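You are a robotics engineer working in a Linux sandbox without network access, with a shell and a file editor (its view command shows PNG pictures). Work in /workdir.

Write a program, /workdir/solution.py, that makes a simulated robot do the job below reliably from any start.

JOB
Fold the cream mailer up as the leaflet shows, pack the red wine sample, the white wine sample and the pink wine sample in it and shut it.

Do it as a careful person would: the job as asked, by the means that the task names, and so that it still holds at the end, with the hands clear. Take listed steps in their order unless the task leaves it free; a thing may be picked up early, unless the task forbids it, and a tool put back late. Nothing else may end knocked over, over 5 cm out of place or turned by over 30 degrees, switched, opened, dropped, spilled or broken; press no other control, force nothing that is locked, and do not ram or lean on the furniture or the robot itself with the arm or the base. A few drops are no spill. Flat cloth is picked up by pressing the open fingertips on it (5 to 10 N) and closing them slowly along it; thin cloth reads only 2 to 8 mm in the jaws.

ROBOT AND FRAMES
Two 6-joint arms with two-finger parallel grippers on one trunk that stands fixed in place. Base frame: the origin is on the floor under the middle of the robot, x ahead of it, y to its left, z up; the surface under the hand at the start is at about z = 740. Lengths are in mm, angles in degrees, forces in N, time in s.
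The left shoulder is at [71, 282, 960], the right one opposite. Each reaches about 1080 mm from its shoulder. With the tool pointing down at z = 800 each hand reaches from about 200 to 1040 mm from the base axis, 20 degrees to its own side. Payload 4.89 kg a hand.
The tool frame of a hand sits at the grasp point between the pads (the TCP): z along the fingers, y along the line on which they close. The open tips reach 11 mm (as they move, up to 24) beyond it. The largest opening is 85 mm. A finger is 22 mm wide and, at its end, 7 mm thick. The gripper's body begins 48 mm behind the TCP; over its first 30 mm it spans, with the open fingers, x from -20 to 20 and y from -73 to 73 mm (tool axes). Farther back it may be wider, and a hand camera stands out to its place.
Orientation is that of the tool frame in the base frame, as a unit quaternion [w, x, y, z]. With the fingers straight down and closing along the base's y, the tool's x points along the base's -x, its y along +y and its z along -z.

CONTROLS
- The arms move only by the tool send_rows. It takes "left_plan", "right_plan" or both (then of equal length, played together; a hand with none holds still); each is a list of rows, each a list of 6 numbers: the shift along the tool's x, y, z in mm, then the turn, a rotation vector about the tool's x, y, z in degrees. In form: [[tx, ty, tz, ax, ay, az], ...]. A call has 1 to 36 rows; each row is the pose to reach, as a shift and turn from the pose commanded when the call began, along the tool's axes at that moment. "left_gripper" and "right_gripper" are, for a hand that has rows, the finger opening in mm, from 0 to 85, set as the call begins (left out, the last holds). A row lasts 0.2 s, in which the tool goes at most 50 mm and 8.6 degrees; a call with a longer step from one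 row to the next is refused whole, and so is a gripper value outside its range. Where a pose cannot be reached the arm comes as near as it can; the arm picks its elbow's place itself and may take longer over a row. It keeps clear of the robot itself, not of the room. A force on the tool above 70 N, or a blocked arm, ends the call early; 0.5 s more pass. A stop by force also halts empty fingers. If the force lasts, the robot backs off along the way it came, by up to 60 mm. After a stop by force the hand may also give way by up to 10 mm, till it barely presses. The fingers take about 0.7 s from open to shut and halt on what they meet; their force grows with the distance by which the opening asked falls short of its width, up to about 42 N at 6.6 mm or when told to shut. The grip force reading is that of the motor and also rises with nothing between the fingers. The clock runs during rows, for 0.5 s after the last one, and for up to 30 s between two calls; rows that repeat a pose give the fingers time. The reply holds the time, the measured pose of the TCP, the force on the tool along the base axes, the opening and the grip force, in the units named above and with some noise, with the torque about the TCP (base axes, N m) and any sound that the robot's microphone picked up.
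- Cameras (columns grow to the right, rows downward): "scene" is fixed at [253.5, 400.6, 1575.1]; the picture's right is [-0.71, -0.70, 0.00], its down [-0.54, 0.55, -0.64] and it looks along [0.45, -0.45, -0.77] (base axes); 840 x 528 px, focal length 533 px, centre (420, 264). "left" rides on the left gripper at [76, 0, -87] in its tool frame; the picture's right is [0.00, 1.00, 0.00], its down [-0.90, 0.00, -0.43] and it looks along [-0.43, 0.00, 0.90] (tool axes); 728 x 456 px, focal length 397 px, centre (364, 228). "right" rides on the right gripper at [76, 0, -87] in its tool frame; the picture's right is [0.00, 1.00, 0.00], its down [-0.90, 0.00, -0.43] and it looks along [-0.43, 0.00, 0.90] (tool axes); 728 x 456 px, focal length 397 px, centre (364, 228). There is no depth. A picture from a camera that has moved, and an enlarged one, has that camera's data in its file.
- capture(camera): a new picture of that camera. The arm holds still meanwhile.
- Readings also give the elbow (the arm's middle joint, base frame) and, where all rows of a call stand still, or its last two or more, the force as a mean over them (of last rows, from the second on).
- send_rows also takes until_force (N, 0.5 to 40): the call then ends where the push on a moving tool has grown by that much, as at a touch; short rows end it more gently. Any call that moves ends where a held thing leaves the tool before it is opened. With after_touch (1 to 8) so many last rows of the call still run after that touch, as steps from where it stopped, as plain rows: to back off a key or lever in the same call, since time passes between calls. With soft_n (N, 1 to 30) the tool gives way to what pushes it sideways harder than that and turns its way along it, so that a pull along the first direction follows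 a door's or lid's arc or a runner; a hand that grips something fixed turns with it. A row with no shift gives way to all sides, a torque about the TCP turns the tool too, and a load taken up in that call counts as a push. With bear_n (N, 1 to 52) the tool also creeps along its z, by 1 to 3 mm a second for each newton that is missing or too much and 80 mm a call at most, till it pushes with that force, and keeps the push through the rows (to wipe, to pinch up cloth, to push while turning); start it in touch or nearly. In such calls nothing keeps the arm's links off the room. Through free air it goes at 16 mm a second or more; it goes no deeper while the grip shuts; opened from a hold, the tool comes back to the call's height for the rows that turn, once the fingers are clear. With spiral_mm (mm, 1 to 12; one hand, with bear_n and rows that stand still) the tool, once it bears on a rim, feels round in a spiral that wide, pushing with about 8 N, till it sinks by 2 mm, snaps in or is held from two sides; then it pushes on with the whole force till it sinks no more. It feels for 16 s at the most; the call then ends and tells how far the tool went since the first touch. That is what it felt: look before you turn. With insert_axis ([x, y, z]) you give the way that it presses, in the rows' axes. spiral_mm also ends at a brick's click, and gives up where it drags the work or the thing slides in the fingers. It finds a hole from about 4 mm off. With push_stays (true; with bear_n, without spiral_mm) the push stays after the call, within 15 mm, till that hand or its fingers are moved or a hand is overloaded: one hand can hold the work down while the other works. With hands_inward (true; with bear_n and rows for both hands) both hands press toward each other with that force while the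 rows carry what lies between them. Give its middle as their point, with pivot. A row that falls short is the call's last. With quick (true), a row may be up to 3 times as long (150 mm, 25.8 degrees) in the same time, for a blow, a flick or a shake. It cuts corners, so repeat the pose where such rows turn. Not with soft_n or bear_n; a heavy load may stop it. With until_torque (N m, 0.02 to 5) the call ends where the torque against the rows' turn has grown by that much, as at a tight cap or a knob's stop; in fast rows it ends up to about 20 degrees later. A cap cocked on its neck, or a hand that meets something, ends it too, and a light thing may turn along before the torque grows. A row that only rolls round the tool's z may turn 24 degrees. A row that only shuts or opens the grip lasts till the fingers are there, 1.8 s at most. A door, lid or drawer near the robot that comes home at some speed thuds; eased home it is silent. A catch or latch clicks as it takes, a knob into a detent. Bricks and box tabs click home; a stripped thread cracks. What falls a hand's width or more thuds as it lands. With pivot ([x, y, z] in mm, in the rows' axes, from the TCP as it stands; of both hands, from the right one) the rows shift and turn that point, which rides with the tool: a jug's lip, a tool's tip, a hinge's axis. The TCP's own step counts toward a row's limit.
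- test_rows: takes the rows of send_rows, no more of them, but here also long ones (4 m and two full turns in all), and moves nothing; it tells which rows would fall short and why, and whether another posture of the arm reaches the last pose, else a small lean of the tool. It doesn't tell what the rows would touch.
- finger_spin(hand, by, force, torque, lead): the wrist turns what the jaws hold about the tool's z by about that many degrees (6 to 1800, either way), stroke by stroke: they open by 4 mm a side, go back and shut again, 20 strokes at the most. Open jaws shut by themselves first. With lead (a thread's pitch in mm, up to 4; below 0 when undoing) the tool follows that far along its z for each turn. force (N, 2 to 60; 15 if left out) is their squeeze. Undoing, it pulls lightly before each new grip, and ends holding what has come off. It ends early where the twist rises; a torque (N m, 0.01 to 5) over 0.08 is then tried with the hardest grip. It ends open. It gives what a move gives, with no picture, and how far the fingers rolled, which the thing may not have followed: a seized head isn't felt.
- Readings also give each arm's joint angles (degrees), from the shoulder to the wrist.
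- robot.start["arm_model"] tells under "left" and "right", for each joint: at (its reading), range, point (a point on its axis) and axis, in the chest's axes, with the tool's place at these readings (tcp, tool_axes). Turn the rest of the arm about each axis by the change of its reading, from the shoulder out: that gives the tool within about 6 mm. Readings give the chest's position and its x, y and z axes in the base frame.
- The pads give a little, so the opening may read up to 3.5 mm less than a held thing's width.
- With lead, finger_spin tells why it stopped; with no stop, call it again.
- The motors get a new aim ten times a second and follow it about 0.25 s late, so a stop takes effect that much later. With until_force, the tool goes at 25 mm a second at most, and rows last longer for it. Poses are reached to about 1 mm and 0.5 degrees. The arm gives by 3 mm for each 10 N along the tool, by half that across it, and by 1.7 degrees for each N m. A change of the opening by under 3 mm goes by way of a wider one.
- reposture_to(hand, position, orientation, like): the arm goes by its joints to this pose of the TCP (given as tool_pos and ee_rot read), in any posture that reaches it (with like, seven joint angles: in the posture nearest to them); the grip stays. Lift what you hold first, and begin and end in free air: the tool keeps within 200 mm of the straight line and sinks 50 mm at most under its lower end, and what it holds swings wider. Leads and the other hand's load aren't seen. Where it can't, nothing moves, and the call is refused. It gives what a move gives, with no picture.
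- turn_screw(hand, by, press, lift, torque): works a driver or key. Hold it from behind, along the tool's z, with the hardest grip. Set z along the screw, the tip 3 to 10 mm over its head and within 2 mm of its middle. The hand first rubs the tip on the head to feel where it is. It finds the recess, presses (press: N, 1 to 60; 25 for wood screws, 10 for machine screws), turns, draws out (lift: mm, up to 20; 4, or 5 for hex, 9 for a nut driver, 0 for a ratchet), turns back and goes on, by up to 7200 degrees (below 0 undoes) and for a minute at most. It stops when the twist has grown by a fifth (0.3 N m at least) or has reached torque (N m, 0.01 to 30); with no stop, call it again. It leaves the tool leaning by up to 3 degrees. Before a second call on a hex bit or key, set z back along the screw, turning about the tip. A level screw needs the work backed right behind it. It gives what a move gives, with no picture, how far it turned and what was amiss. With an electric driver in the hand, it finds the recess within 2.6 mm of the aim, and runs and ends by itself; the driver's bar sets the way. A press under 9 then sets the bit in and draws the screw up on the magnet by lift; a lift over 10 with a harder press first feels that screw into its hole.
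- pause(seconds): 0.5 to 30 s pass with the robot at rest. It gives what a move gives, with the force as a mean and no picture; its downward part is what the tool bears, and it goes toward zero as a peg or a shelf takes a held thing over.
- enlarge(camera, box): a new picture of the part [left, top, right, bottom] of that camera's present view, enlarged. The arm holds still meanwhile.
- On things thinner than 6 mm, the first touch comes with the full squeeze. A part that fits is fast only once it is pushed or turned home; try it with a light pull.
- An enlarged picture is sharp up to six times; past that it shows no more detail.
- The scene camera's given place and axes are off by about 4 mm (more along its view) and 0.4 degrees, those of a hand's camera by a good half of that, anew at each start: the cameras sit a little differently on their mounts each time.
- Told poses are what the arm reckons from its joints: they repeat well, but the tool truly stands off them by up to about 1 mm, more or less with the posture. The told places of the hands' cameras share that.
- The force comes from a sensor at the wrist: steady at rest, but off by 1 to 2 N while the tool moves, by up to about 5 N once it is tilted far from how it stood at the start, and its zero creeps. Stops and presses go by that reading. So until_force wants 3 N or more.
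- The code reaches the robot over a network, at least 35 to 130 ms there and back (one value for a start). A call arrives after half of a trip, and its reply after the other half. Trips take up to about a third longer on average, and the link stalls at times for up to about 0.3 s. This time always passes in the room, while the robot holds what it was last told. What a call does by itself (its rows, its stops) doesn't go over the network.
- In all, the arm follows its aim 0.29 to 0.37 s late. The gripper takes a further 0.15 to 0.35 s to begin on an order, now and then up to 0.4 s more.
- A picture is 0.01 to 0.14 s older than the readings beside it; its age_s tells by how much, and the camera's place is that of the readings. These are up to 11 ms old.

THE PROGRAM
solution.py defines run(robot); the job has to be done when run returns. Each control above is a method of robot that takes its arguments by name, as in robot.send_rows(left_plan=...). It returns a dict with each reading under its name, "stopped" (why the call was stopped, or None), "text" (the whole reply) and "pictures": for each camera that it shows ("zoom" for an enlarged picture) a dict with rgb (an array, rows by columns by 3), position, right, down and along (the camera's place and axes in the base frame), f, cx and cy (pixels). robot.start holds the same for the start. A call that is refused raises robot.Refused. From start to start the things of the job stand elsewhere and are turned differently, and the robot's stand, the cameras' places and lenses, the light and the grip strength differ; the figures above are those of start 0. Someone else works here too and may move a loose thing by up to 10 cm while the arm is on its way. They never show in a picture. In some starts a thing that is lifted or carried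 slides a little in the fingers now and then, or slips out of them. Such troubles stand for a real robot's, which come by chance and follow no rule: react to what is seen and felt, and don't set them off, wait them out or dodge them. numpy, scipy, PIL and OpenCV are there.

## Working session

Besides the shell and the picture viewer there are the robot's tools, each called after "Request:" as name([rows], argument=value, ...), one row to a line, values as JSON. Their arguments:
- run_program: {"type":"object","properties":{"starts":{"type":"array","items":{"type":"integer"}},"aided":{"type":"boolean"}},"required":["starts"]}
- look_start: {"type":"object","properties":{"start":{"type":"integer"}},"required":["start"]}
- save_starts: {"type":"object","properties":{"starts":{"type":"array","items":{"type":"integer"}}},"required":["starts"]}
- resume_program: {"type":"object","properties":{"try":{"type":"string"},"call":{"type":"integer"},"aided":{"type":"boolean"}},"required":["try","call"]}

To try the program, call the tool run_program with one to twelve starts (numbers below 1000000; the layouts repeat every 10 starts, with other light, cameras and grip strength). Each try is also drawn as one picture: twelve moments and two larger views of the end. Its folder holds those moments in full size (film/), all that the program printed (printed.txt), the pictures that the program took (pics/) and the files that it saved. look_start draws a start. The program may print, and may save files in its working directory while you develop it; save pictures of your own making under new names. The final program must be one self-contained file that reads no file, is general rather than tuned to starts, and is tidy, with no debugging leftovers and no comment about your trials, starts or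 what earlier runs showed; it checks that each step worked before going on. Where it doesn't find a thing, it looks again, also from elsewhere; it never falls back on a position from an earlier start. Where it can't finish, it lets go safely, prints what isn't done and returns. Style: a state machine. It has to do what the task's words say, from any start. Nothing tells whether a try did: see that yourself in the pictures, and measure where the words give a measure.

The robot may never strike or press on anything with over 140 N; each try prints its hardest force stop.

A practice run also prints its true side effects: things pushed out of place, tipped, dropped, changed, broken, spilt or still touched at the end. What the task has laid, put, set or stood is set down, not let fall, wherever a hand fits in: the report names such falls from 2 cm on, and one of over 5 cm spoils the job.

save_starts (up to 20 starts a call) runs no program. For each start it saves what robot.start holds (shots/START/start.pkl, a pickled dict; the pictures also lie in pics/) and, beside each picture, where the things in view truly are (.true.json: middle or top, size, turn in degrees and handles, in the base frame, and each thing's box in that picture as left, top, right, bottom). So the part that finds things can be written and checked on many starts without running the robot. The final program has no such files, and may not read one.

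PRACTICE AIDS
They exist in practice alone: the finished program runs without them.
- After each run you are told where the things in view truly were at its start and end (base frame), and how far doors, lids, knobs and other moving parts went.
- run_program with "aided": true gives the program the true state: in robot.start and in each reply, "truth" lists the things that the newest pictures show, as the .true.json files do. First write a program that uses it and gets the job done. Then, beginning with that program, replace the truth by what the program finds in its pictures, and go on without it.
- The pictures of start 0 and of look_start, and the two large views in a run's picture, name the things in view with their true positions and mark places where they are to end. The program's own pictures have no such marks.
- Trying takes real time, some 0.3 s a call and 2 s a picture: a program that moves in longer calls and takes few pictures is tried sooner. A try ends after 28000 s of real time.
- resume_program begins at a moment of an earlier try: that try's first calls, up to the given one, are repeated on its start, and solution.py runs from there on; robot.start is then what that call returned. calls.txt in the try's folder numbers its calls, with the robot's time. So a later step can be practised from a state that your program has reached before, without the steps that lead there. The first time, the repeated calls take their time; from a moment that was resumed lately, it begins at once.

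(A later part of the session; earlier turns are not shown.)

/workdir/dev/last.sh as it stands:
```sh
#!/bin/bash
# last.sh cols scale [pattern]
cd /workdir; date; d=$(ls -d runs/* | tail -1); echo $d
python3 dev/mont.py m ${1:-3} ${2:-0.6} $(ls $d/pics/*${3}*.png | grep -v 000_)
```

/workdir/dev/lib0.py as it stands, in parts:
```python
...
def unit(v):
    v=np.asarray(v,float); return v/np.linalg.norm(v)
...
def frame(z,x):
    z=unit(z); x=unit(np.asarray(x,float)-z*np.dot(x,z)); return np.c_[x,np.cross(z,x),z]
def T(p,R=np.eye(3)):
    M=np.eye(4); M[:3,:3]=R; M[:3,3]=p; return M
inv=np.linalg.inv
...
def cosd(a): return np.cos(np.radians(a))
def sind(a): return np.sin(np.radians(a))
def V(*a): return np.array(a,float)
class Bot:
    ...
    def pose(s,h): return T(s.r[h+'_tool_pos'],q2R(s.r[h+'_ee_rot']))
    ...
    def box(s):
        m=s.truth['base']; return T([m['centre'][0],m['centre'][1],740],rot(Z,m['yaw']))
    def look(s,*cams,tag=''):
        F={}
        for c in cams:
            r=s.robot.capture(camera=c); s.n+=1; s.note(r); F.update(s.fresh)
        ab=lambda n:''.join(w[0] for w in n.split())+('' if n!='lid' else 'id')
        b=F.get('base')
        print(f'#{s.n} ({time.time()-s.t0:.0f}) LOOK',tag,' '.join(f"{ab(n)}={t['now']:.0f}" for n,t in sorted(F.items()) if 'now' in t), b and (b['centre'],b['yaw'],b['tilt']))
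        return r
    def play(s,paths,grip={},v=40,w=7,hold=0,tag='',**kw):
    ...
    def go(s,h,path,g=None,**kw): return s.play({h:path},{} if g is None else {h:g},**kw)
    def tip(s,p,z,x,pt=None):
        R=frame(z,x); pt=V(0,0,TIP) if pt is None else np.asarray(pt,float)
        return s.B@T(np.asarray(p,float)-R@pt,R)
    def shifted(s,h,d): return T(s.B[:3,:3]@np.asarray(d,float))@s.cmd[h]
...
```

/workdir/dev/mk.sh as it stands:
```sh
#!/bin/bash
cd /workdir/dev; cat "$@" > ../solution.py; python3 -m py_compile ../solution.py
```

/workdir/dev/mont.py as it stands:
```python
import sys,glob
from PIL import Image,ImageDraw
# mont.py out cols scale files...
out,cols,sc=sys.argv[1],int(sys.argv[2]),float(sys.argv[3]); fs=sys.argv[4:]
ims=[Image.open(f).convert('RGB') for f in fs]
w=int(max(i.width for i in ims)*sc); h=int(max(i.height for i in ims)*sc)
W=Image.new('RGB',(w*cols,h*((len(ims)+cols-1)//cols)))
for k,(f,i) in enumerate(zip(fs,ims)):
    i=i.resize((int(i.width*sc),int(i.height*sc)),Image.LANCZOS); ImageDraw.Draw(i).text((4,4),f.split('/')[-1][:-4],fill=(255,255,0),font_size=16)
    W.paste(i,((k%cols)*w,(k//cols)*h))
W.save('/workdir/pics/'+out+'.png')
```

```bash
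cd /workdir/dev; cat > e3.py <<'EOF'
def run(robot):
    b=Bot(robot); b.B=b.box()
    def ax(h,d): return [float(x) for x in b.cmd[h][:3,:3].T@b.B[:3,:3]@unit(d)]
    zr=unit([-.5,0,-1]); H=V(20,0,0); O=[0,0,11.5]
    # left: outer pad face towards +u
    def pad(u,v,z,t=4): return b.tip([u,v,z],[sind(t),0,-cosd(t)],-Y,pt=[0,42.5,11])
    b.play({'left':pad(-246,0,60),'right':b.tip(H+[0,0,80],zr,[1,0,0],pt=O)},{'left':85,'right':80})
    print(inv(b.B)@b.cmd['left'])
    b.play({'left':pad(-246,0,7),'right':b.tip(H+[0,0,14],zr,X,pt=O)})
    b.go('left',pad(-246,0,-5),v=1,until_force=3)
    z0=(inv(b.B)@b.pose('left')@[0,42.5,11,1])[2]; print('z0',z0)
    b.go('right',b.cmd['right'],hold=8,bear_n=28,push_stays=True,insert_axis=ax('right',-Z))
    b.go('left',pad(-238,0,z0),v=3,hold=1)
    b.go('left',pad(-236.5,0,z0),hold=2)
    b.go('left',pad(-236,0,z0+10),v=5,hold=2); b.look('left')
    b.go('left',pad(-233,0,z0+30),v=5,hold=2); b.look('left')
    b.go('left',pad(-226,0,z0+50),v=5,hold=2); b.look('left')
    b.go('left',pad(-213,0,z0+70),v=5,hold=2); b.look('left','scene')
    b.go('left',pad(-255,0,z0+70),v=20,hold=2); b.look('left')
    # back ear
    b.go('left',[pad(-255,0,110),pad(-162,90,110),pad(-162,90,z0)])
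    b.go('left',pad(-152,90,z0),v=3,hold=2)
    b.go('left',pad(-151,90,z0+10),v=5,hold=2); b.look('left')
    b.go('left',pad(-148,88,z0+25),v=5,hold=2); b.look('left')
    b.go('left',pad(-144,80,z0+40),v=5,hold=2); b.look('left','scene')
    b.go('left',pad(-170,80,z0+40),v=20,hold=2); b.look('left')
    # drag
    b.go('left',pad(-250,80,150))
    b.cmd['right']=b.pose('right')
    b.go('right',b.shifted('right',[0,20,0]),v=4,bear_n=15,insert_axis=ax('right',-Z))
    b.look('left','right')
EOF
./mk.sh lib0.py e3.py; python3 - <<'EOF'
from lib0 import *
print(frame([sind(4),0,-cosd(4)],-Y))
EOF
```

```text
[[-0.  -1.   0.1]
 [-1.   0.   0. ]
 [ 0.  -0.1 -1. ]]
```

Request:
run_program(starts=[3], aided=true)

```text
start 3: the program ran to its end; ended at 41 s after 32 calls; force stops 0; side effects: club box is still touched; picture: runs/011_start3/film.png
truly, at the start (base frame, mm): cream mailer middle [714.0, 83.0, 741.0], turned -84.0 degrees; red wine sample middle [801.0, 374.0, 748.0], turned -155.0 degrees; cream mailer inside top [718.0, 84.0, 743.0], turned -84.0 degrees; white wine sample middle [1004.0, 289.0, 748.0], turned -152.0 degrees; pink wine sample middle [980.0, -104.0, 748.0], turned -32.0 degrees; cream mailer left front ear middle [611.0, 198.0, 741.0], turned to -0.0 degrees (shut 90.0, open 0.0); cream mailer left inner wall middle [691.0, 289.0, 741.0], turned to 0.0 degrees (shut 90.0, open 0.0); cream mailer left wall top middle [695.0, 254.0, 741.0], turned to 0.0 degrees (shut 90.0, open 0.0); cream mailer left outer wall middle [699.0, 218.0, 741.0], turned to -0.0 degrees (shut 90.0, open 0.0); cream mailer right front ear middle [639.0, -52.0, 741.0], turned to -0.0 degrees (shut 90.0, open 0.0); cream mailer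 right inner wall middle [737.0, -123.0, 741.0], turned to 0.0 degrees (shut 90.0, open 0.0); cream mailer right wall top middle [734.0, -88.0, 741.0], turned to 0.0 degrees (shut 90.0, open 0.0); cream mailer front wall middle [624.0, 73.0, 741.0], turned to 0.0 degrees (shut 90.0, open 0.0); cream mailer left back ear middle [789.0, 218.0, 741.0], turned to 0.0 degrees (shut 90.0, open 0.0); cream mailer right outer wall middle [730.0, -52.0, 741.0], turned to -0.0 degrees (shut 90.0, open 0.0); cream mailer right back ear middle [818.0, -32.0, 741.0], turned to 0.0 degrees (shut 90.0, open 0.0)
truly, at the end (base frame, mm): cream mailer middle [726.0, 84.0, 741.0], turned -83.0 degrees; red wine sample middle [801.0, 374.0, 748.0], turned -155.0 degrees; cream mailer inside top [730.0, 85.0, 743.0], turned -83.0 degrees; white wine sample middle [1004.0, 289.0, 748.0], turned -152.0 degrees; cream mailer back wall middle [817.0, 95.0, 742.0], turned to 0.0 degrees (shut 90.0, open 0.0); cream mailer front wall middle [636.0, 74.0, 742.0], turned to 0.3 degrees (shut 90.0, open 0.0); cream mailer right outer wall middle [742.0, -51.0, 742.0], turned to 0.2 degrees (shut 90.0, open 0.0); cream mailer right back ear middle [830.0, -31.0, 742.0], turned to 0.1 degrees (shut 90.0, open 0.0); cream mailer left outer wall middle [711.0, 219.0, 742.0], turned to 0.0 degrees (shut 90.0, open 0.0); cream mailer left back ear middle [801.0, 220.0, 742.0], turned to 0.3 degrees (shut 90.0, open 0.0); cream mailer left inner wall middle [702.0, 290.0, 742.0], turned to -0.0 degrees (shut 90.0, open 0.0); cream mailer lid middle [905.0, 105.0, 742.0], turned to -0.0 degrees (shut 90.0, open 0.0); cream mailer left front ear middle [623.0, 199.0, 742.0], turned to 0.0 degrees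 (shut 90.0, open 0.0); cream mailer left wall top middle [706.0, 255.0, 742.0], turned to -0.0 degrees (shut 90.0, open 0.0); cream mailer right inner wall middle [750.0, -121.0, 742.0], turned to -0.0 degrees (shut 90.0, open 0.0); cream mailer right lid wing middle [919.0, -10.0, 742.0], turned to 0.0 degrees (shut 90.0, open 0.0)
truly, parts that move: cream mailer left front ear turns from 90 (shut) to 0 (open) degrees: -0 at the start, -0 to -0 on the way, 0 at the end; cream mailer left inner wall turns from 90 (shut) to 0 (open) degrees: 0 at the start, 0 to 0 on the way, -0 at the end; cream mailer left wall top turns from 90 (shut) to 0 (open) degrees: 0 at the start, 0 to 0 on the way, -0 at the end; cream mailer left outer wall turns from 90 (shut) to 0 (open) degrees: -0 at the start, -0 to -0 on the way, 0 at the end; cream mailer right front ear turns from 90 (shut) to 0 (open) degrees: -0 at the start, -0 to 0.1 on the way, 0.1 at the end; cream mailer right inner wall turns from 90 (shut) to 0 (open) degrees: 0 at the start, 0 to 0 on the way, -0 at the end; cream mailer right wall top turns from 90 (shut) to 0 (open) degrees: 0 at the start, 0 to 0 on the way, -0 at the end; cream mailer front wall turns from 90 (shut) to 0 (open) degrees: 0 at the start, 0 to 0.3 on the way, 0.3 at the end
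1 -3.2 27.3] g84.3 e[0. 0. 0.] 
#12 (27) LOOK  bw=0 fw=0 lbe=0 lfe=0 liw=-0 low=0 lwt=-0 rbe=0 rfe=0 row=0 rwt=-0 ([714.0, 83.0, 741.0], -84.0, 0)
#13 t=21.6 (31)  | l tip[-170.1   -0.6   60.7] F[-0.7 -0.3 -0.1] g85.2 e[-0.4 -0.7  0.5] | r tip[12.6  0.5 -4.3] F[-1.2 -2.9 27.3] g84.3 e[0. 0. 0.] 
#15 (34) LOOK  bw=0 fw=0 lbe=0 lfe=0 liw=-0 low=0 lwt=-0 rbe=0 rfe=0 row=0 rwt=-0 ([714.0, 83.0, 741.0], -84.0, 0)
#16 t=23.7 (37)  | l tip[-212.6   -0.6   60.6] F[-0.5 -0.1  0.1] g85.2 e[-1.  -0.8  0.4] | r tip[12.7  0.6 -4.3] F[-0.7 -3.7 27.9] g84.3 e[0.  0.1 0. ] 
#17 (38) LOOK  bw=0 fw=0 lbe=0 lfe=0 liw=-0 low=0 lwt=-0 rbe=0 rfe=0 row=0 rwt=-0 ([714.0, 83.0, 741.0], -84.0, 0)
#18 t=26.2 (42)  | l tip[-118.7   90.    -8.1] F[-0.1 -0.3  1. ] g85.2 e[-0.1 -0.1  1.7] | r tip[12.6  0.5 -4.3] F[-0.9 -3.9 28. ] g84.3 e[0.  0.1 0. ] 
#19 t=28.2 (46)  | l tip[-110.7   90.2   -8.3] F[-6.6 -0.   0.4] g85.2 e[-2.   0.   1.5] | r tip[12.7  0.6 -4.3] F[-0.6 -3.4 27.3] g84.3 e[0.  0.2 0. ] 
#20 t=30.0 (49)  | l tip[-109.8   89.9    1.9] F[-4.3  1.   0.2] g85.2 e[-2.2 -0.3  1.7] | r tip[12.7  0.6 -4.4] F[-0.6 -3.3 27.6] g84.3 e[ 0.   0.2 -0.1] 
#21 (50) LOOK  bw=0 fw=0 lbe=11 liw=-0 llw=-0 low=0 lwt=-0 lid=-0 rbe=0 rfe=0 row=0 ([715.0, 83.0, 741.0], -84.0, 0)
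#22 t=32.1 (53)  | l tip[-105.1   87.2   16.2] F[-0.7  0.3  0. ] g85.2 e[-0.5 -1.   1. ] | r tip[12.8  0.6 -4.3] F[-0.4 -3.  27.6] g84.3 e[0.1 0.2 0. ] 
#23 (55) LOOK  bw=0 fw=0 lbe=0 liw=-0 llw=-0 low=0 lwt=-0 lid=-0 rbe=0 rfe=0 row=0 ([715.0, 83.0, 741.0], -84.0, 0)
#24 t=34.3 (58)  | l tip[-101.1   79.5   31.4] F[-0.4 -0.1  0.5] g85.2 e[-0.5 -0.6  1.2] | r tip[12.8  0.6 -4.3] F[-0.4 -3.2 27.5] g84.3 e[0.1 0.2 0. ] 
#26 (61) LOOK  bw=0 fw=0 lbe=0 liw=-0 llw=-0 low=0 lwt=-0 rbe=0 rfe=0 row=0 rwt=-0 ([715.0, 83.0, 741.0], -84.0, 0)
#27 t=37.0 (64)  | l tip[-127.5   79.7   31.4] F[0.  0.  0.3] g85.2 e[-0.9 -0.4  1.2] | r tip[12.8  0.6 -4.4] F[-0.2 -3.  27.8] g84.3 e[ 0.1  0.2 -0.1] 
#28 (65) LOOK  bw=0 fw=0 lbe=0 liw=-0 llw=-0 low=0 lwt=-0 rbe=0 rfe=0 row=0 rwt=-0 ([715.0, 83.0, 741.0], -84.0, 0)
#29 t=38.7 (67)  | l tip[-207.4   78.8  140.6] F[-0.2 -0.1  0.5] g85.2 e[-0.8 -1.3  0.6] | r tip[12.8  0.6 -4.4] F[ 0.1 -2.9 27.9] g84.3 e[ 0.1  0.2 -0.1] 
#30 t=41.1 (71)  | l tip[-207.8   79.5  140.6] F[-0.6 -0.   0.5] g85.2 e[-1.2 -0.7  0.6] | r tip[13.5 18.3 -3.6] F[-1.2 -4.6 13.1] g82.5 e[0. 0. 0.] 
#32 (74) LOOK  bw=0 fw=0 lbe=0 lfe=0 liw=-0 low=0 lwt=-0 lid=-0 rbe=0 rfe=0 rlw=0 row=0 rwt=-0 ([726.0, 84.0, 741.0], -83.0, 0)
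```

```bash
cd /workdir; dev/last.sh 4 0.55; head -24 $(ls -d runs/* | tail -1)/printed.txt
```

```text
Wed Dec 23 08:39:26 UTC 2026
runs/011_start3
#1 t=3.8 (3)  | l tip[-202.2   -0.1   50.4] F[-0.5  0.2  0.4] g85.2 e[0.6 0.  0.4] | r tip[13.4 -0.7 69.1] F[-0.7  0.6  0.5] g80.3 e[-1.  -0.7  0.3] 
[[   0.    -1.     0.1 -204.4]
 [  -1.    -0.     0.     0. ]
 [  -0.    -0.1   -1.    73.9]
 [   0.     0.     0.     1. ]]
#2 t=5.0 (4)  | l tip[-202.7    0.2   -2.9] F[-0.8  0.1  0.6] g85.2 e[0.1 0.4 0.1] | r tip[13.7 -0.3  3.2] F[-1.2  0.1  1.1] g80.3 e[-0.6 -0.3  0.3] 
#3 t=7.3 (5)  | l tip[-202.8   -0.3  -10. ] F[-0.4 -0.1  1. ] g85.2 e[0. 0. 0.] | r tip[13.7 -0.3  3.2] F[-1.   0.   0.7] g80.3 e[-0.6 -0.4  0.4] ['stopped in row 9 (left hand): the force on the tool changed ']
z0 0.1284501469296604
#4 t=9.9 (10)  | l tip[-202.9   -0.7   -9.6] F[-0.3  0.   0.8] g85.2 e[-0.2 -0.5  0.4] | r tip[12.6  0.5 -4.3] F[-1.1 -3.4 27.4] g84.3 e[0. 0. 0.] 
#5 t=11.4 (11)  | l tip[-194.7    0.1   -8.6] F[-1.  -0.4  0.5] g85.2 e[-0.  -0.1  1.2] | r tip[12.6  0.5 -4.3] F[-1.3 -3.4 27.1] g84.3 e[0. 0. 0.] 
#6 t=12.8 (13)  | l tip[-194.    -0.2   -8. ] F[-2.4  0.2  3.4] g85.2 e[-0.7 -0.4  1.8] | r tip[12.6  0.5 -4.3] F[-1.2 -3.3 27.1] g84.3 e[0. 0. 0.] 
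#7 t=14.7 (17)  | l tip[-192.6   -0.6    0.8] F[-0.3  0.2 -0.2] g85.2 e[ 0.  -0.8  0.6] | r tip[12.6  0.5 -4.3] F[-1.2 -3.2 27.3] g84.3 e[0. 0. 0.] 
#8 (18) LOOK  bw=0 fw=0 lbe=0 lfe=0 liw=-0 low=0 lwt=-0 rbe=0 rfe=0 row=0 rwt=-0 ([714.0, 83.0, 741.0], -84.0, 0)
#9 t=17.0 (22)  | l tip[-190.4   -0.4   20.8] F[-0.6 -0.4  0. ] g85.2 e[-0.7 -0.5  0.6] | r tip[12.6  0.5 -4.3] F[-1.3 -3.4 27.3] g84.3 e[0. 0. 0.] 
#10 (23) LOOK  bw=0 fw=0 lbe=0 lfe=0 liw=-0 low=0 lwt=-0 rbe=0 rfe=0 row=0 rwt=-0 ([714.0, 83.0, 741.0], -84.0, 0)
#11 t=19.3 (26)  | l tip[-183.1   -0.2   40.6] F[-0.6  0.1  0.1] g85.2 e[-0.5 -0.4  0.4] | r tip[12.6  0.5 -4.3] F[-1.1 -3.2 27.3] g84.3 e[0. 0. 0.] 
#12 (27) LOOK  bw=0 fw=0 lbe=0 lfe=0 liw=-0 low=0 lwt=-0 rbe=0 rfe=0 row=0 rwt=-0 ([714.0, 83.0, 741.0], -84.0, 0)
#13 t=21.6 (31)  | l tip[-170.1   -0.6   60.7] F[-0.7 -0.3 -0.1] g85.2 e[-0.4 -0.7  0.5] | r tip[12.6  0.5 -4.3] F[-1.2 -2.9 27.3] g84.3 e[0. 0. 0.] 
#15 (34) LOOK  bw=0 fw=0 lbe=0 lfe=0 liw=-0 low=0 lwt=-0 rbe=0 rfe=0 row=0 rwt=-0 ([714.0, 83.0, 741.0], -84.0, 0)
#16 t=23.7 (37)  | l tip[-212.6   -0.6   60.6] F[-0.5 -0.1  0.1] g85.2 e[-1.  -0.8  0.4] | r tip[12.7  0.6 -4.3] F[-0.7 -3.7 27.9] g84.3 e[0.  0.1 0. ] 
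#17 (38) LOOK  bw=0 fw=0 lbe=0 lfe=0 liw=-0 low=0 lwt=-0 rbe=0 rfe=0 row=0 rwt=-0 ([714.0, 83.0, 741.0], -84.0, 0)
#18 t=26.2 (42)  | l tip[-118.7   90.    -8.1] F[-0.1 -0.3  1. ] g85.2 e[-0.1 -0.1  1.7] | r tip[12.6  0.5 -4.3] F[-0.9 -3.9 28. ] g84.3 e[0.  0.1 0. ] 
#19 t=28.2 (46)  | l tip[-110.7   90.2   -8.3] F[-6.6 -0.   0.4] g85.2 e[-2.   0.   1.5] | r tip[12.7  0.6 -4.3] F[-0.6 -3.4 27.3] g84.3 e[0.  0.2 0. ] 
#20 t=30.0 (49)  | l tip[-109.8   89.9    1.9] F[-4.3  1.   0.2] g85.2 e[-2.2 -0.3  1.7] | r tip[12.7  0.6 -4.4] F[-0.6 -3.3 27.6] g84.3 e[ 0.   0.2 -0.1] 
```

```bash
cd /workdir/dev; cat > e3.py <<'EOF'
def run(robot):
    b=Bot(robot); b.B=b.box()
    def ax(h,d): return [float(x) for x in b.cmd[h][:3,:3].T@b.B[:3,:3]@unit(d)]
    zr=unit([-.5,0,-1]); H=V(20,0,0); O=[0,0,11.5]
    def pad(u,v,z,t=2.5): return b.tip([u,v,z],[sind(t),0,-cosd(t)],-Y,pt=[0,42.5,11])
    # look at own fingertip from the other hand
    b.play({'left':T([600,190,900],frame([0,-1,0.0],-Z)),'right':T([600,-30,900],frame(-Z,-Y))},{'left':85,'right':0})
    robot.capture(camera='left')
    b.go('right',T([600,-30,900],frame(-Z,-X)),g=40); robot.capture(camera='left')
    b.go('right',T([600,-30,900],frame(-Z,-Y)),g=85); robot.capture(camera='left')
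    b.play({'left':[T([600,330,950],frame([0,-1,-1],-Z)),pad(-246,0,60)],'right':b.tip(H+[0,0,80],zr,[1,0,0],pt=O)},{'left':85,'right':80})
    b.play({'left':pad(-246,0,7),'right':b.tip(H+[0,0,14],zr,X,pt=O)})
    b.go('right',b.cmd['right'],hold=8,bear_n=28,push_stays=True,insert_axis=ax('right',-Z))
    def lift(u,v,arc):
        b.go('left',pad(u-6,v,-1.0),v=3,hold=2)
        b.go('left',pad(u+3,v,-1.0),v=3,hold=2)
        P=b.cmd['left']
        b.go('left',[T(b.B[:3,:3]@V(*d))@P for d in arc],bear_n=6,insert_axis=ax('left',X)); b.look('left','scene')
        b.go('left',b.shifted('left',[-25,0,0]),v=20,hold=2); b.look('left')
    lift(-239,0,[(110*(1-cosd(a)),0,110*sind(a)) for a in range(3,40,3)])
    b.go('left',[b.shifted('left',[0,0,60]),pad(-162,90,130),pad(-162,90,10)])
    lift(-155,90,[(55*(1-cosd(a))*.3,-100*(1-cosd(a))*.3,55*sind(a)) for a in range(4,50,4)])
    b.look('right')
EOF
./mk.sh lib0.py e3.py
```

```text
(no output)
```

Request:
run_program(starts=[3], aided=true)

```text
start 3: the program ran to its end; ended at 42 s after 25 calls; force stops 0; side effects: club box is still touched; picture: runs/012_start3/film.png
truly, at the start (base frame, mm): cream mailer middle [714.0, 83.0, 741.0], turned -84.0 degrees; red wine sample middle [801.0, 374.0, 748.0], turned -155.0 degrees; cream mailer inside top [718.0, 84.0, 743.0], turned -84.0 degrees; white wine sample middle [1004.0, 289.0, 748.0], turned -152.0 degrees; pink wine sample middle [980.0, -104.0, 748.0], turned -32.0 degrees; cream mailer left front ear middle [611.0, 198.0, 741.0], turned to -0.0 degrees (shut 90.0, open 0.0); cream mailer left inner wall middle [691.0, 289.0, 741.0], turned to 0.0 degrees (shut 90.0, open 0.0); cream mailer left wall top middle [695.0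, 254.0, 741.0], turned to 0.0 degrees (shut 90.0, open 0.0); cream mailer left outer wall middle [699.0, 218.0, 741.0], turned to -0.0 degrees (shut 90.0, open 0.0); cream mailer right front ear middle [639.0, -52.0, 741.0], turned to -0.0 degrees (shut 90.0, open 0.0); cream mailer right inner wall middle [737.0, -123.0, 741.0], turned to 0.0 degrees (shut 90.0, open 0.0); cream mailer right wall top middle [734.0, -88.0, 741.0], turned to 0.0 degrees (shut 90.0, open 0.0); cream mailer front wall middle [624.0, 73.0, 741.0], turned to 0.0 degrees (shut 90.0, open 0.0); cream mailer left back ear middle [789.0, 218.0, 741.0], turned to 0.0 degrees (shut 90.0, open 0.0); cream mailer right outer wall middle [730.0, -52.0, 741.0], turned to -0.0 degrees (shut 90.0, open 0.0); cream mailer right back ear middle [818.0, -32.0, 741.0], turned to 0.0 degrees (shut 90.0, open 0.0)
truly, at the end (base frame, mm): cream mailer middle [715.0, 83.0, 741.0], turned -84.0 degrees; red wine sample middle [801.0, 374.0, 748.0], turned -155.0 degrees; cream mailer inside top [719.0, 84.0, 743.0], turned -84.0 degrees; white wine sample middle [1004.0, 289.0, 748.0], turned -152.0 degrees; cream mailer left back ear middle [790.0, 218.0, 742.0], turned to 0.0 degrees (shut 90.0, open 0.0); cream mailer front wall middle [624.0, 73.0, 741.0], turned to 0.0 degrees (shut 90.0, open 0.0); cream mailer back wall middle [805.0, 93.0, 741.0], turned to 0.0 degrees (shut 90.0, open 0.0); cream mailer left outer wall middle [700.0, 218.0, 742.0], turned to 0.3 degrees (shut 90.0, open 0.0); cream mailer left wall top middle [696.0, 254.0, 742.0], turned to -0.2 degrees (shut 90.0, open 0.0); cream mailer left lid wing middle [882.0, 218.0, 742.0], turned to -0.0 degrees (shut 90.0, open 0.0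); cream mailer right outer wall middle [730.0, -52.0, 741.0], turned to 0.0 degrees (shut 90.0, open 0.0); cream mailer left inner wall middle [692.0, 289.0, 742.0], turned to 0.0 degrees (shut 90.0, open 0.0); cream mailer lid middle [894.0, 103.0, 742.0], turned to -0.0 degrees (shut 90.0, open 0.0); cream mailer left front ear middle [612.0, 198.0, 742.0], turned to 0.0 degrees (shut 90.0, open 0.0); cream mailer right inner wall middle [737.0, -123.0, 742.0], turned to -0.0 degrees (shut 90.0, open 0.0); cream mailer tuck flap middle [979.0, 112.0, 742.0], turned to -0.0 degrees (shut 90.0, open 0.0)
truly, parts that move: cream mailer left front ear turns from 90 (shut) to 0 (open) degrees: -0 at the start, -0 to -0 on the way, 0 at the end; cream mailer left inner wall turns from 90 (shut) to 0 (open) degrees: 0 at the start, 0 to 0 on the way, 0 at the end; cream mailer left wall top turns from 90 (shut) to 0 (open) degrees: 0 at the start, -0.2 to 0 on the way, -0.2 at the end; cream mailer left outer wall turns from 90 (shut) to 0 (open) degrees: -0 at the start, -0 to 0.3 on the way, 0.3 at the end; cream mailer right front ear turns from 90 (shut) to 0 (open) degrees: -0 at the start, -0 to -0 on the way, 0 at the end; cream mailer right inner wall turns from 90 (shut) to 0 (open) degrees: 0 at the start, 0 to 0 on the way, -0 at the end; cream mailer right wall top turns from 90 (shut) to 0 (open) degrees: 0 at the start, 0 to 0 on the way, -0 at the end; cream mailer front wall turns from 90 (shut) to 0 (open) degrees: 0 at the start, 0 to 0 on the way, 0 at the end
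.2 e[ 0.1 -0.1  0.1] | r tip[  99.7 -125.2  136.3] F[-0.2  0.2 -0.2] g85.2 e[-0.8  0.1  0.3] 
#4 t=16.9 (17)  | l tip[-203.2   -0.3   48.2] F[-0.7 -0.2  0.6] g85.2 e[-0.2 -0.3 -0.6] | r tip[14.  -0.2 69.1] F[-0.6 -0.1  0.7] g80.3 e[-0.5 -0.2  0.3] 
#5 t=18.1 (19)  | l tip[-203.1    0.2   -4.4] F[-0.5 -0.3  0.8] g85.2 e[-0.1  0.1 -0.2] | r tip[13.9  0.1  3.2] F[-0.2  0.2  0.9] g80.3 e[-0.6  0.1  0.4] 
#6 t=20.6 (22)  | l tip[-202.9   -0.5   -3.9] F[-0.6 -0.   0.7] g85.2 e[ 0.1 -0.6  0.3] | r tip[13.   0.5 -4.4] F[-0.8 -4.3 27.9] g84.3 e[0. 0. 0.] 
#7 t=22.4 (24)  | l tip[-201.9   -0.3  -11.3] F[-1.5  0.4  2. ] g85.2 e[ 0.2 -0.4  0.9] | r tip[13.   0.5 -4.4] F[-0.9 -3.7 28.1] g84.3 e[0.  0.1 0. ] 
#8 t=24.2 (27)  | l tip[-194.8   -0.5  -11.3] F[-6.8 -0.3  2.1] g85.6 e[-1.6 -0.6  0.9] | r tip[13.   0.5 -4.4] F[-0.6 -3.6 28. ] g84.3 e[0.  0.1 0. ] 
#9 t=27.5 (33)  | l tip[-164.6   -0.6   57.6] F[-0.8 -0.2  0. ] g85.2 e[0. 0. 0.] | r tip[13.1  0.5 -4.4] F[-0.7 -3.4 27.5] g84.3 e[0.1 0.1 0. ] 
#11 (35) LOOK  bw=0 fw=0 lbe=0 lfe=0 liw=0 low=0 lwt=-0 rbe=0 rfe=0 row=0 rwt=-0 ([714.0, 83.0, 741.0], -84.0, 0)
#12 t=29.5 (38)  | l tip[-189.7   -0.6   57.7] F[-0.3 -0.3  0.3] g85.2 e[-0.1  0.   0.1] | r tip[13.1  0.5 -4.4] F[-0.4 -3.4 27.8] g84.3 e[0.1 0.1 0. ] 
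#13 (39) LOOK  bw=0 fw=0 lbe=0 lfe=0 liw=0 low=0 lwt=-0 rbe=0 rfe=0 row=0 rwt=-0 ([714.0, 83.0, 741.0], -84.0, 0)
#14 t=32.0 (43)  | l tip[-118.2   89.5   -1.4] F[-0.7  0.2  0.4] g85.2 e[ 0.7 -0.4 -0.2] | r tip[13.   0.6 -4.5] F[-0.  -4.2 28.4] g84.9 e[ 0.   0.2 -0.1] 
#15 t=34.0 (47)  | l tip[-118.1   89.8  -10.9] F[-0.7  0.9  2.7] g85.2 e[-0.  -0.2  1.3] | r tip[13.1  0.6 -4.5] F[-0.5 -3.4 28.1] g84.3 e[ 0.1  0.2 -0.1] 
#16 t=35.8 (50)  | l tip[-111.4   90.2  -11.5] F[-8.3  0.4  2.7] g85.6 e[-2.3  0.2  0.7] | r tip[13.3  0.7 -4.6] F[-0.3 -3.5 27.7] g84.3 e[ 0.2  0.3 -0.1] 
#17 t=38.9 (55)  | l tip[-94.   79.9  28.7] F[-0.3  0.   0.6] g85.2 e[0. 0. 0.] | r tip[13.3  0.8 -4.6] F[-0.5 -2.9 28.3] g84.3 e[ 0.2  0.4 -0.1] 
#19 (58) LOOK  bw=0 fw=0 lbe=0 liw=0 llw=-0 low=0 lwt=-0 lid=-0 rbe=0 rfe=0 row=0 ([715.0, 83.0, 741.0], -84.0, 0)
#20 t=41.6 (61)  | l tip[-118.5   80.6   27.8] F[-0.6  0.3  0.6] g85.2 e[ 0.4  0.8 -0.9] | r tip[13.3  0.8 -4.6] F[-0.9 -3.2 28.4] g84.3 e[ 0.2  0.4 -0.1] 
#21 (62) LOOK  bw=0 fw=0 lbe=0 liw=0 llw=-0 low=0 lwt=-0 rbe=0 rfe=0 row=0 rwt=-0 ([715.0, 83.0, 741.0], -84.0, 0)
#22 (63) LOOK  bw=0 fw=0 lbe=0 lfe=0 liw=0 llw=-0 low=0 lwt=-0 lid=-0 rlw=0 row=0 ([715.0, 83.0, 741.0], -84.0, 0)
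```

```bash
cd /workdir; dev/last.sh 3 0.75; head -14 $(ls -d runs/* | tail -1)/printed.txt
```

```text
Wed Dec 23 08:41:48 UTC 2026
runs/012_start3
#1 t=4.5 (3)  | l tip[ -94.1 -104.3  159.8] F[-1.3 -1.5  0.7] g85.2 e[0.3 0.3 0.3] | r tip[ 100.4 -125.   136. ] F[ 0.2 -0.3 -0.2] g0.0 e[-0.2  0.2  0. ] 
#2 t=8.0 (8)  | l tip[ -94.4 -104.7  159.6] F[-1.1 -0.6  0.5] g85.2 e[ 0.1 -0.1  0.1] | r tip[ 100.2 -125.   136.2] F[0.3 0.3 0.5] g40.0 e[-0.3  0.3  0.2] 
#3 t=11.5 (12)  | l tip[ -94.4 -104.7  159.6] F[-1.  -0.5  0.8] g85.2 e[ 0.1 -0.1  0.1] | r tip[  99.7 -125.2  136.3] F[-0.2  0.2 -0.2] g85.2 e[-0.8  0.1  0.3] 
#4 t=16.9 (17)  | l tip[-203.2   -0.3   48.2] F[-0.7 -0.2  0.6] g85.2 e[-0.2 -0.3 -0.6] | r tip[14.  -0.2 69.1] F[-0.6 -0.1  0.7] g80.3 e[-0.5 -0.2  0.3] 
#5 t=18.1 (19)  | l tip[-203.1    0.2   -4.4] F[-0.5 -0.3  0.8] g85.2 e[-0.1  0.1 -0.2] | r tip[13.9  0.1  3.2] F[-0.2  0.2  0.9] g80.3 e[-0.6  0.1  0.4] 
#6 t=20.6 (22)  | l tip[-202.9   -0.5   -3.9] F[-0.6 -0.   0.7] g85.2 e[ 0.1 -0.6  0.3] | r tip[13.   0.5 -4.4] F[-0.8 -4.3 27.9] g84.3 e[0. 0. 0.] 
#7 t=22.4 (24)  | l tip[-201.9   -0.3  -11.3] F[-1.5  0.4  2. ] g85.2 e[ 0.2 -0.4  0.9] | r tip[13.   0.5 -4.4] F[-0.9 -3.7 28.1] g84.3 e[0.  0.1 0. ] 
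#8 t=24.2 (27)  | l tip[-194.8   -0.5  -11.3] F[-6.8 -0.3  2.1] g85.6 e[-1.6 -0.6  0.9] | r tip[13.   0.5 -4.4] F[-0.6 -3.6 28. ] g84.3 e[0.  0.1 0. ] 
#9 t=27.5 (33)  | l tip[-164.6   -0.6   57.6] F[-0.8 -0.2  0. ] g85.2 e[0. 0. 0.] | r tip[13.1  0.5 -4.4] F[-0.7 -3.4 27.5] g84.3 e[0.1 0.1 0. ] 
#11 (35) LOOK  bw=0 fw=0 lbe=0 lfe=0 liw=0 low=0 lwt=-0 rbe=0 rfe=0 row=0 rwt=-0 ([714.0, 83.0, 741.0], -84.0, 0)
#12 t=29.5 (38)  | l tip[-189.7   -0.6   57.7] F[-0.3 -0.3  0.3] g85.2 e[-0.1  0.   0.1] | r tip[13.1  0.5 -4.4] F[-0.4 -3.4 27.8] g84.3 e[0.1 0.1 0. ] 
#13 (39) LOOK  bw=0 fw=0 lbe=0 lfe=0 liw=0 low=0 lwt=-0 rbe=0 rfe=0 row=0 rwt=-0 ([714.0, 83.0, 741.0], -84.0, 0)
#14 t=32.0 (43)  | l tip[-118.2   89.5   -1.4] F[-0.7  0.2  0.4] g85.2 e[ 0.7 -0.4 -0.2] | r tip[13.   0.6 -4.5] F[-0.  -4.2 28.4] g84.9 e[ 0.   0.2 -0.1] 
#15 t=34.0 (47)  | l tip[-118.1   89.8  -10.9] F[-0.7  0.9  2.7] g85.2 e[-0.  -0.2  1.3] | r tip[13.1  0.6 -4.5] F[-0.5 -3.4 28.1] g84.3 e[ 0.1  0.2 -0.1] 
```

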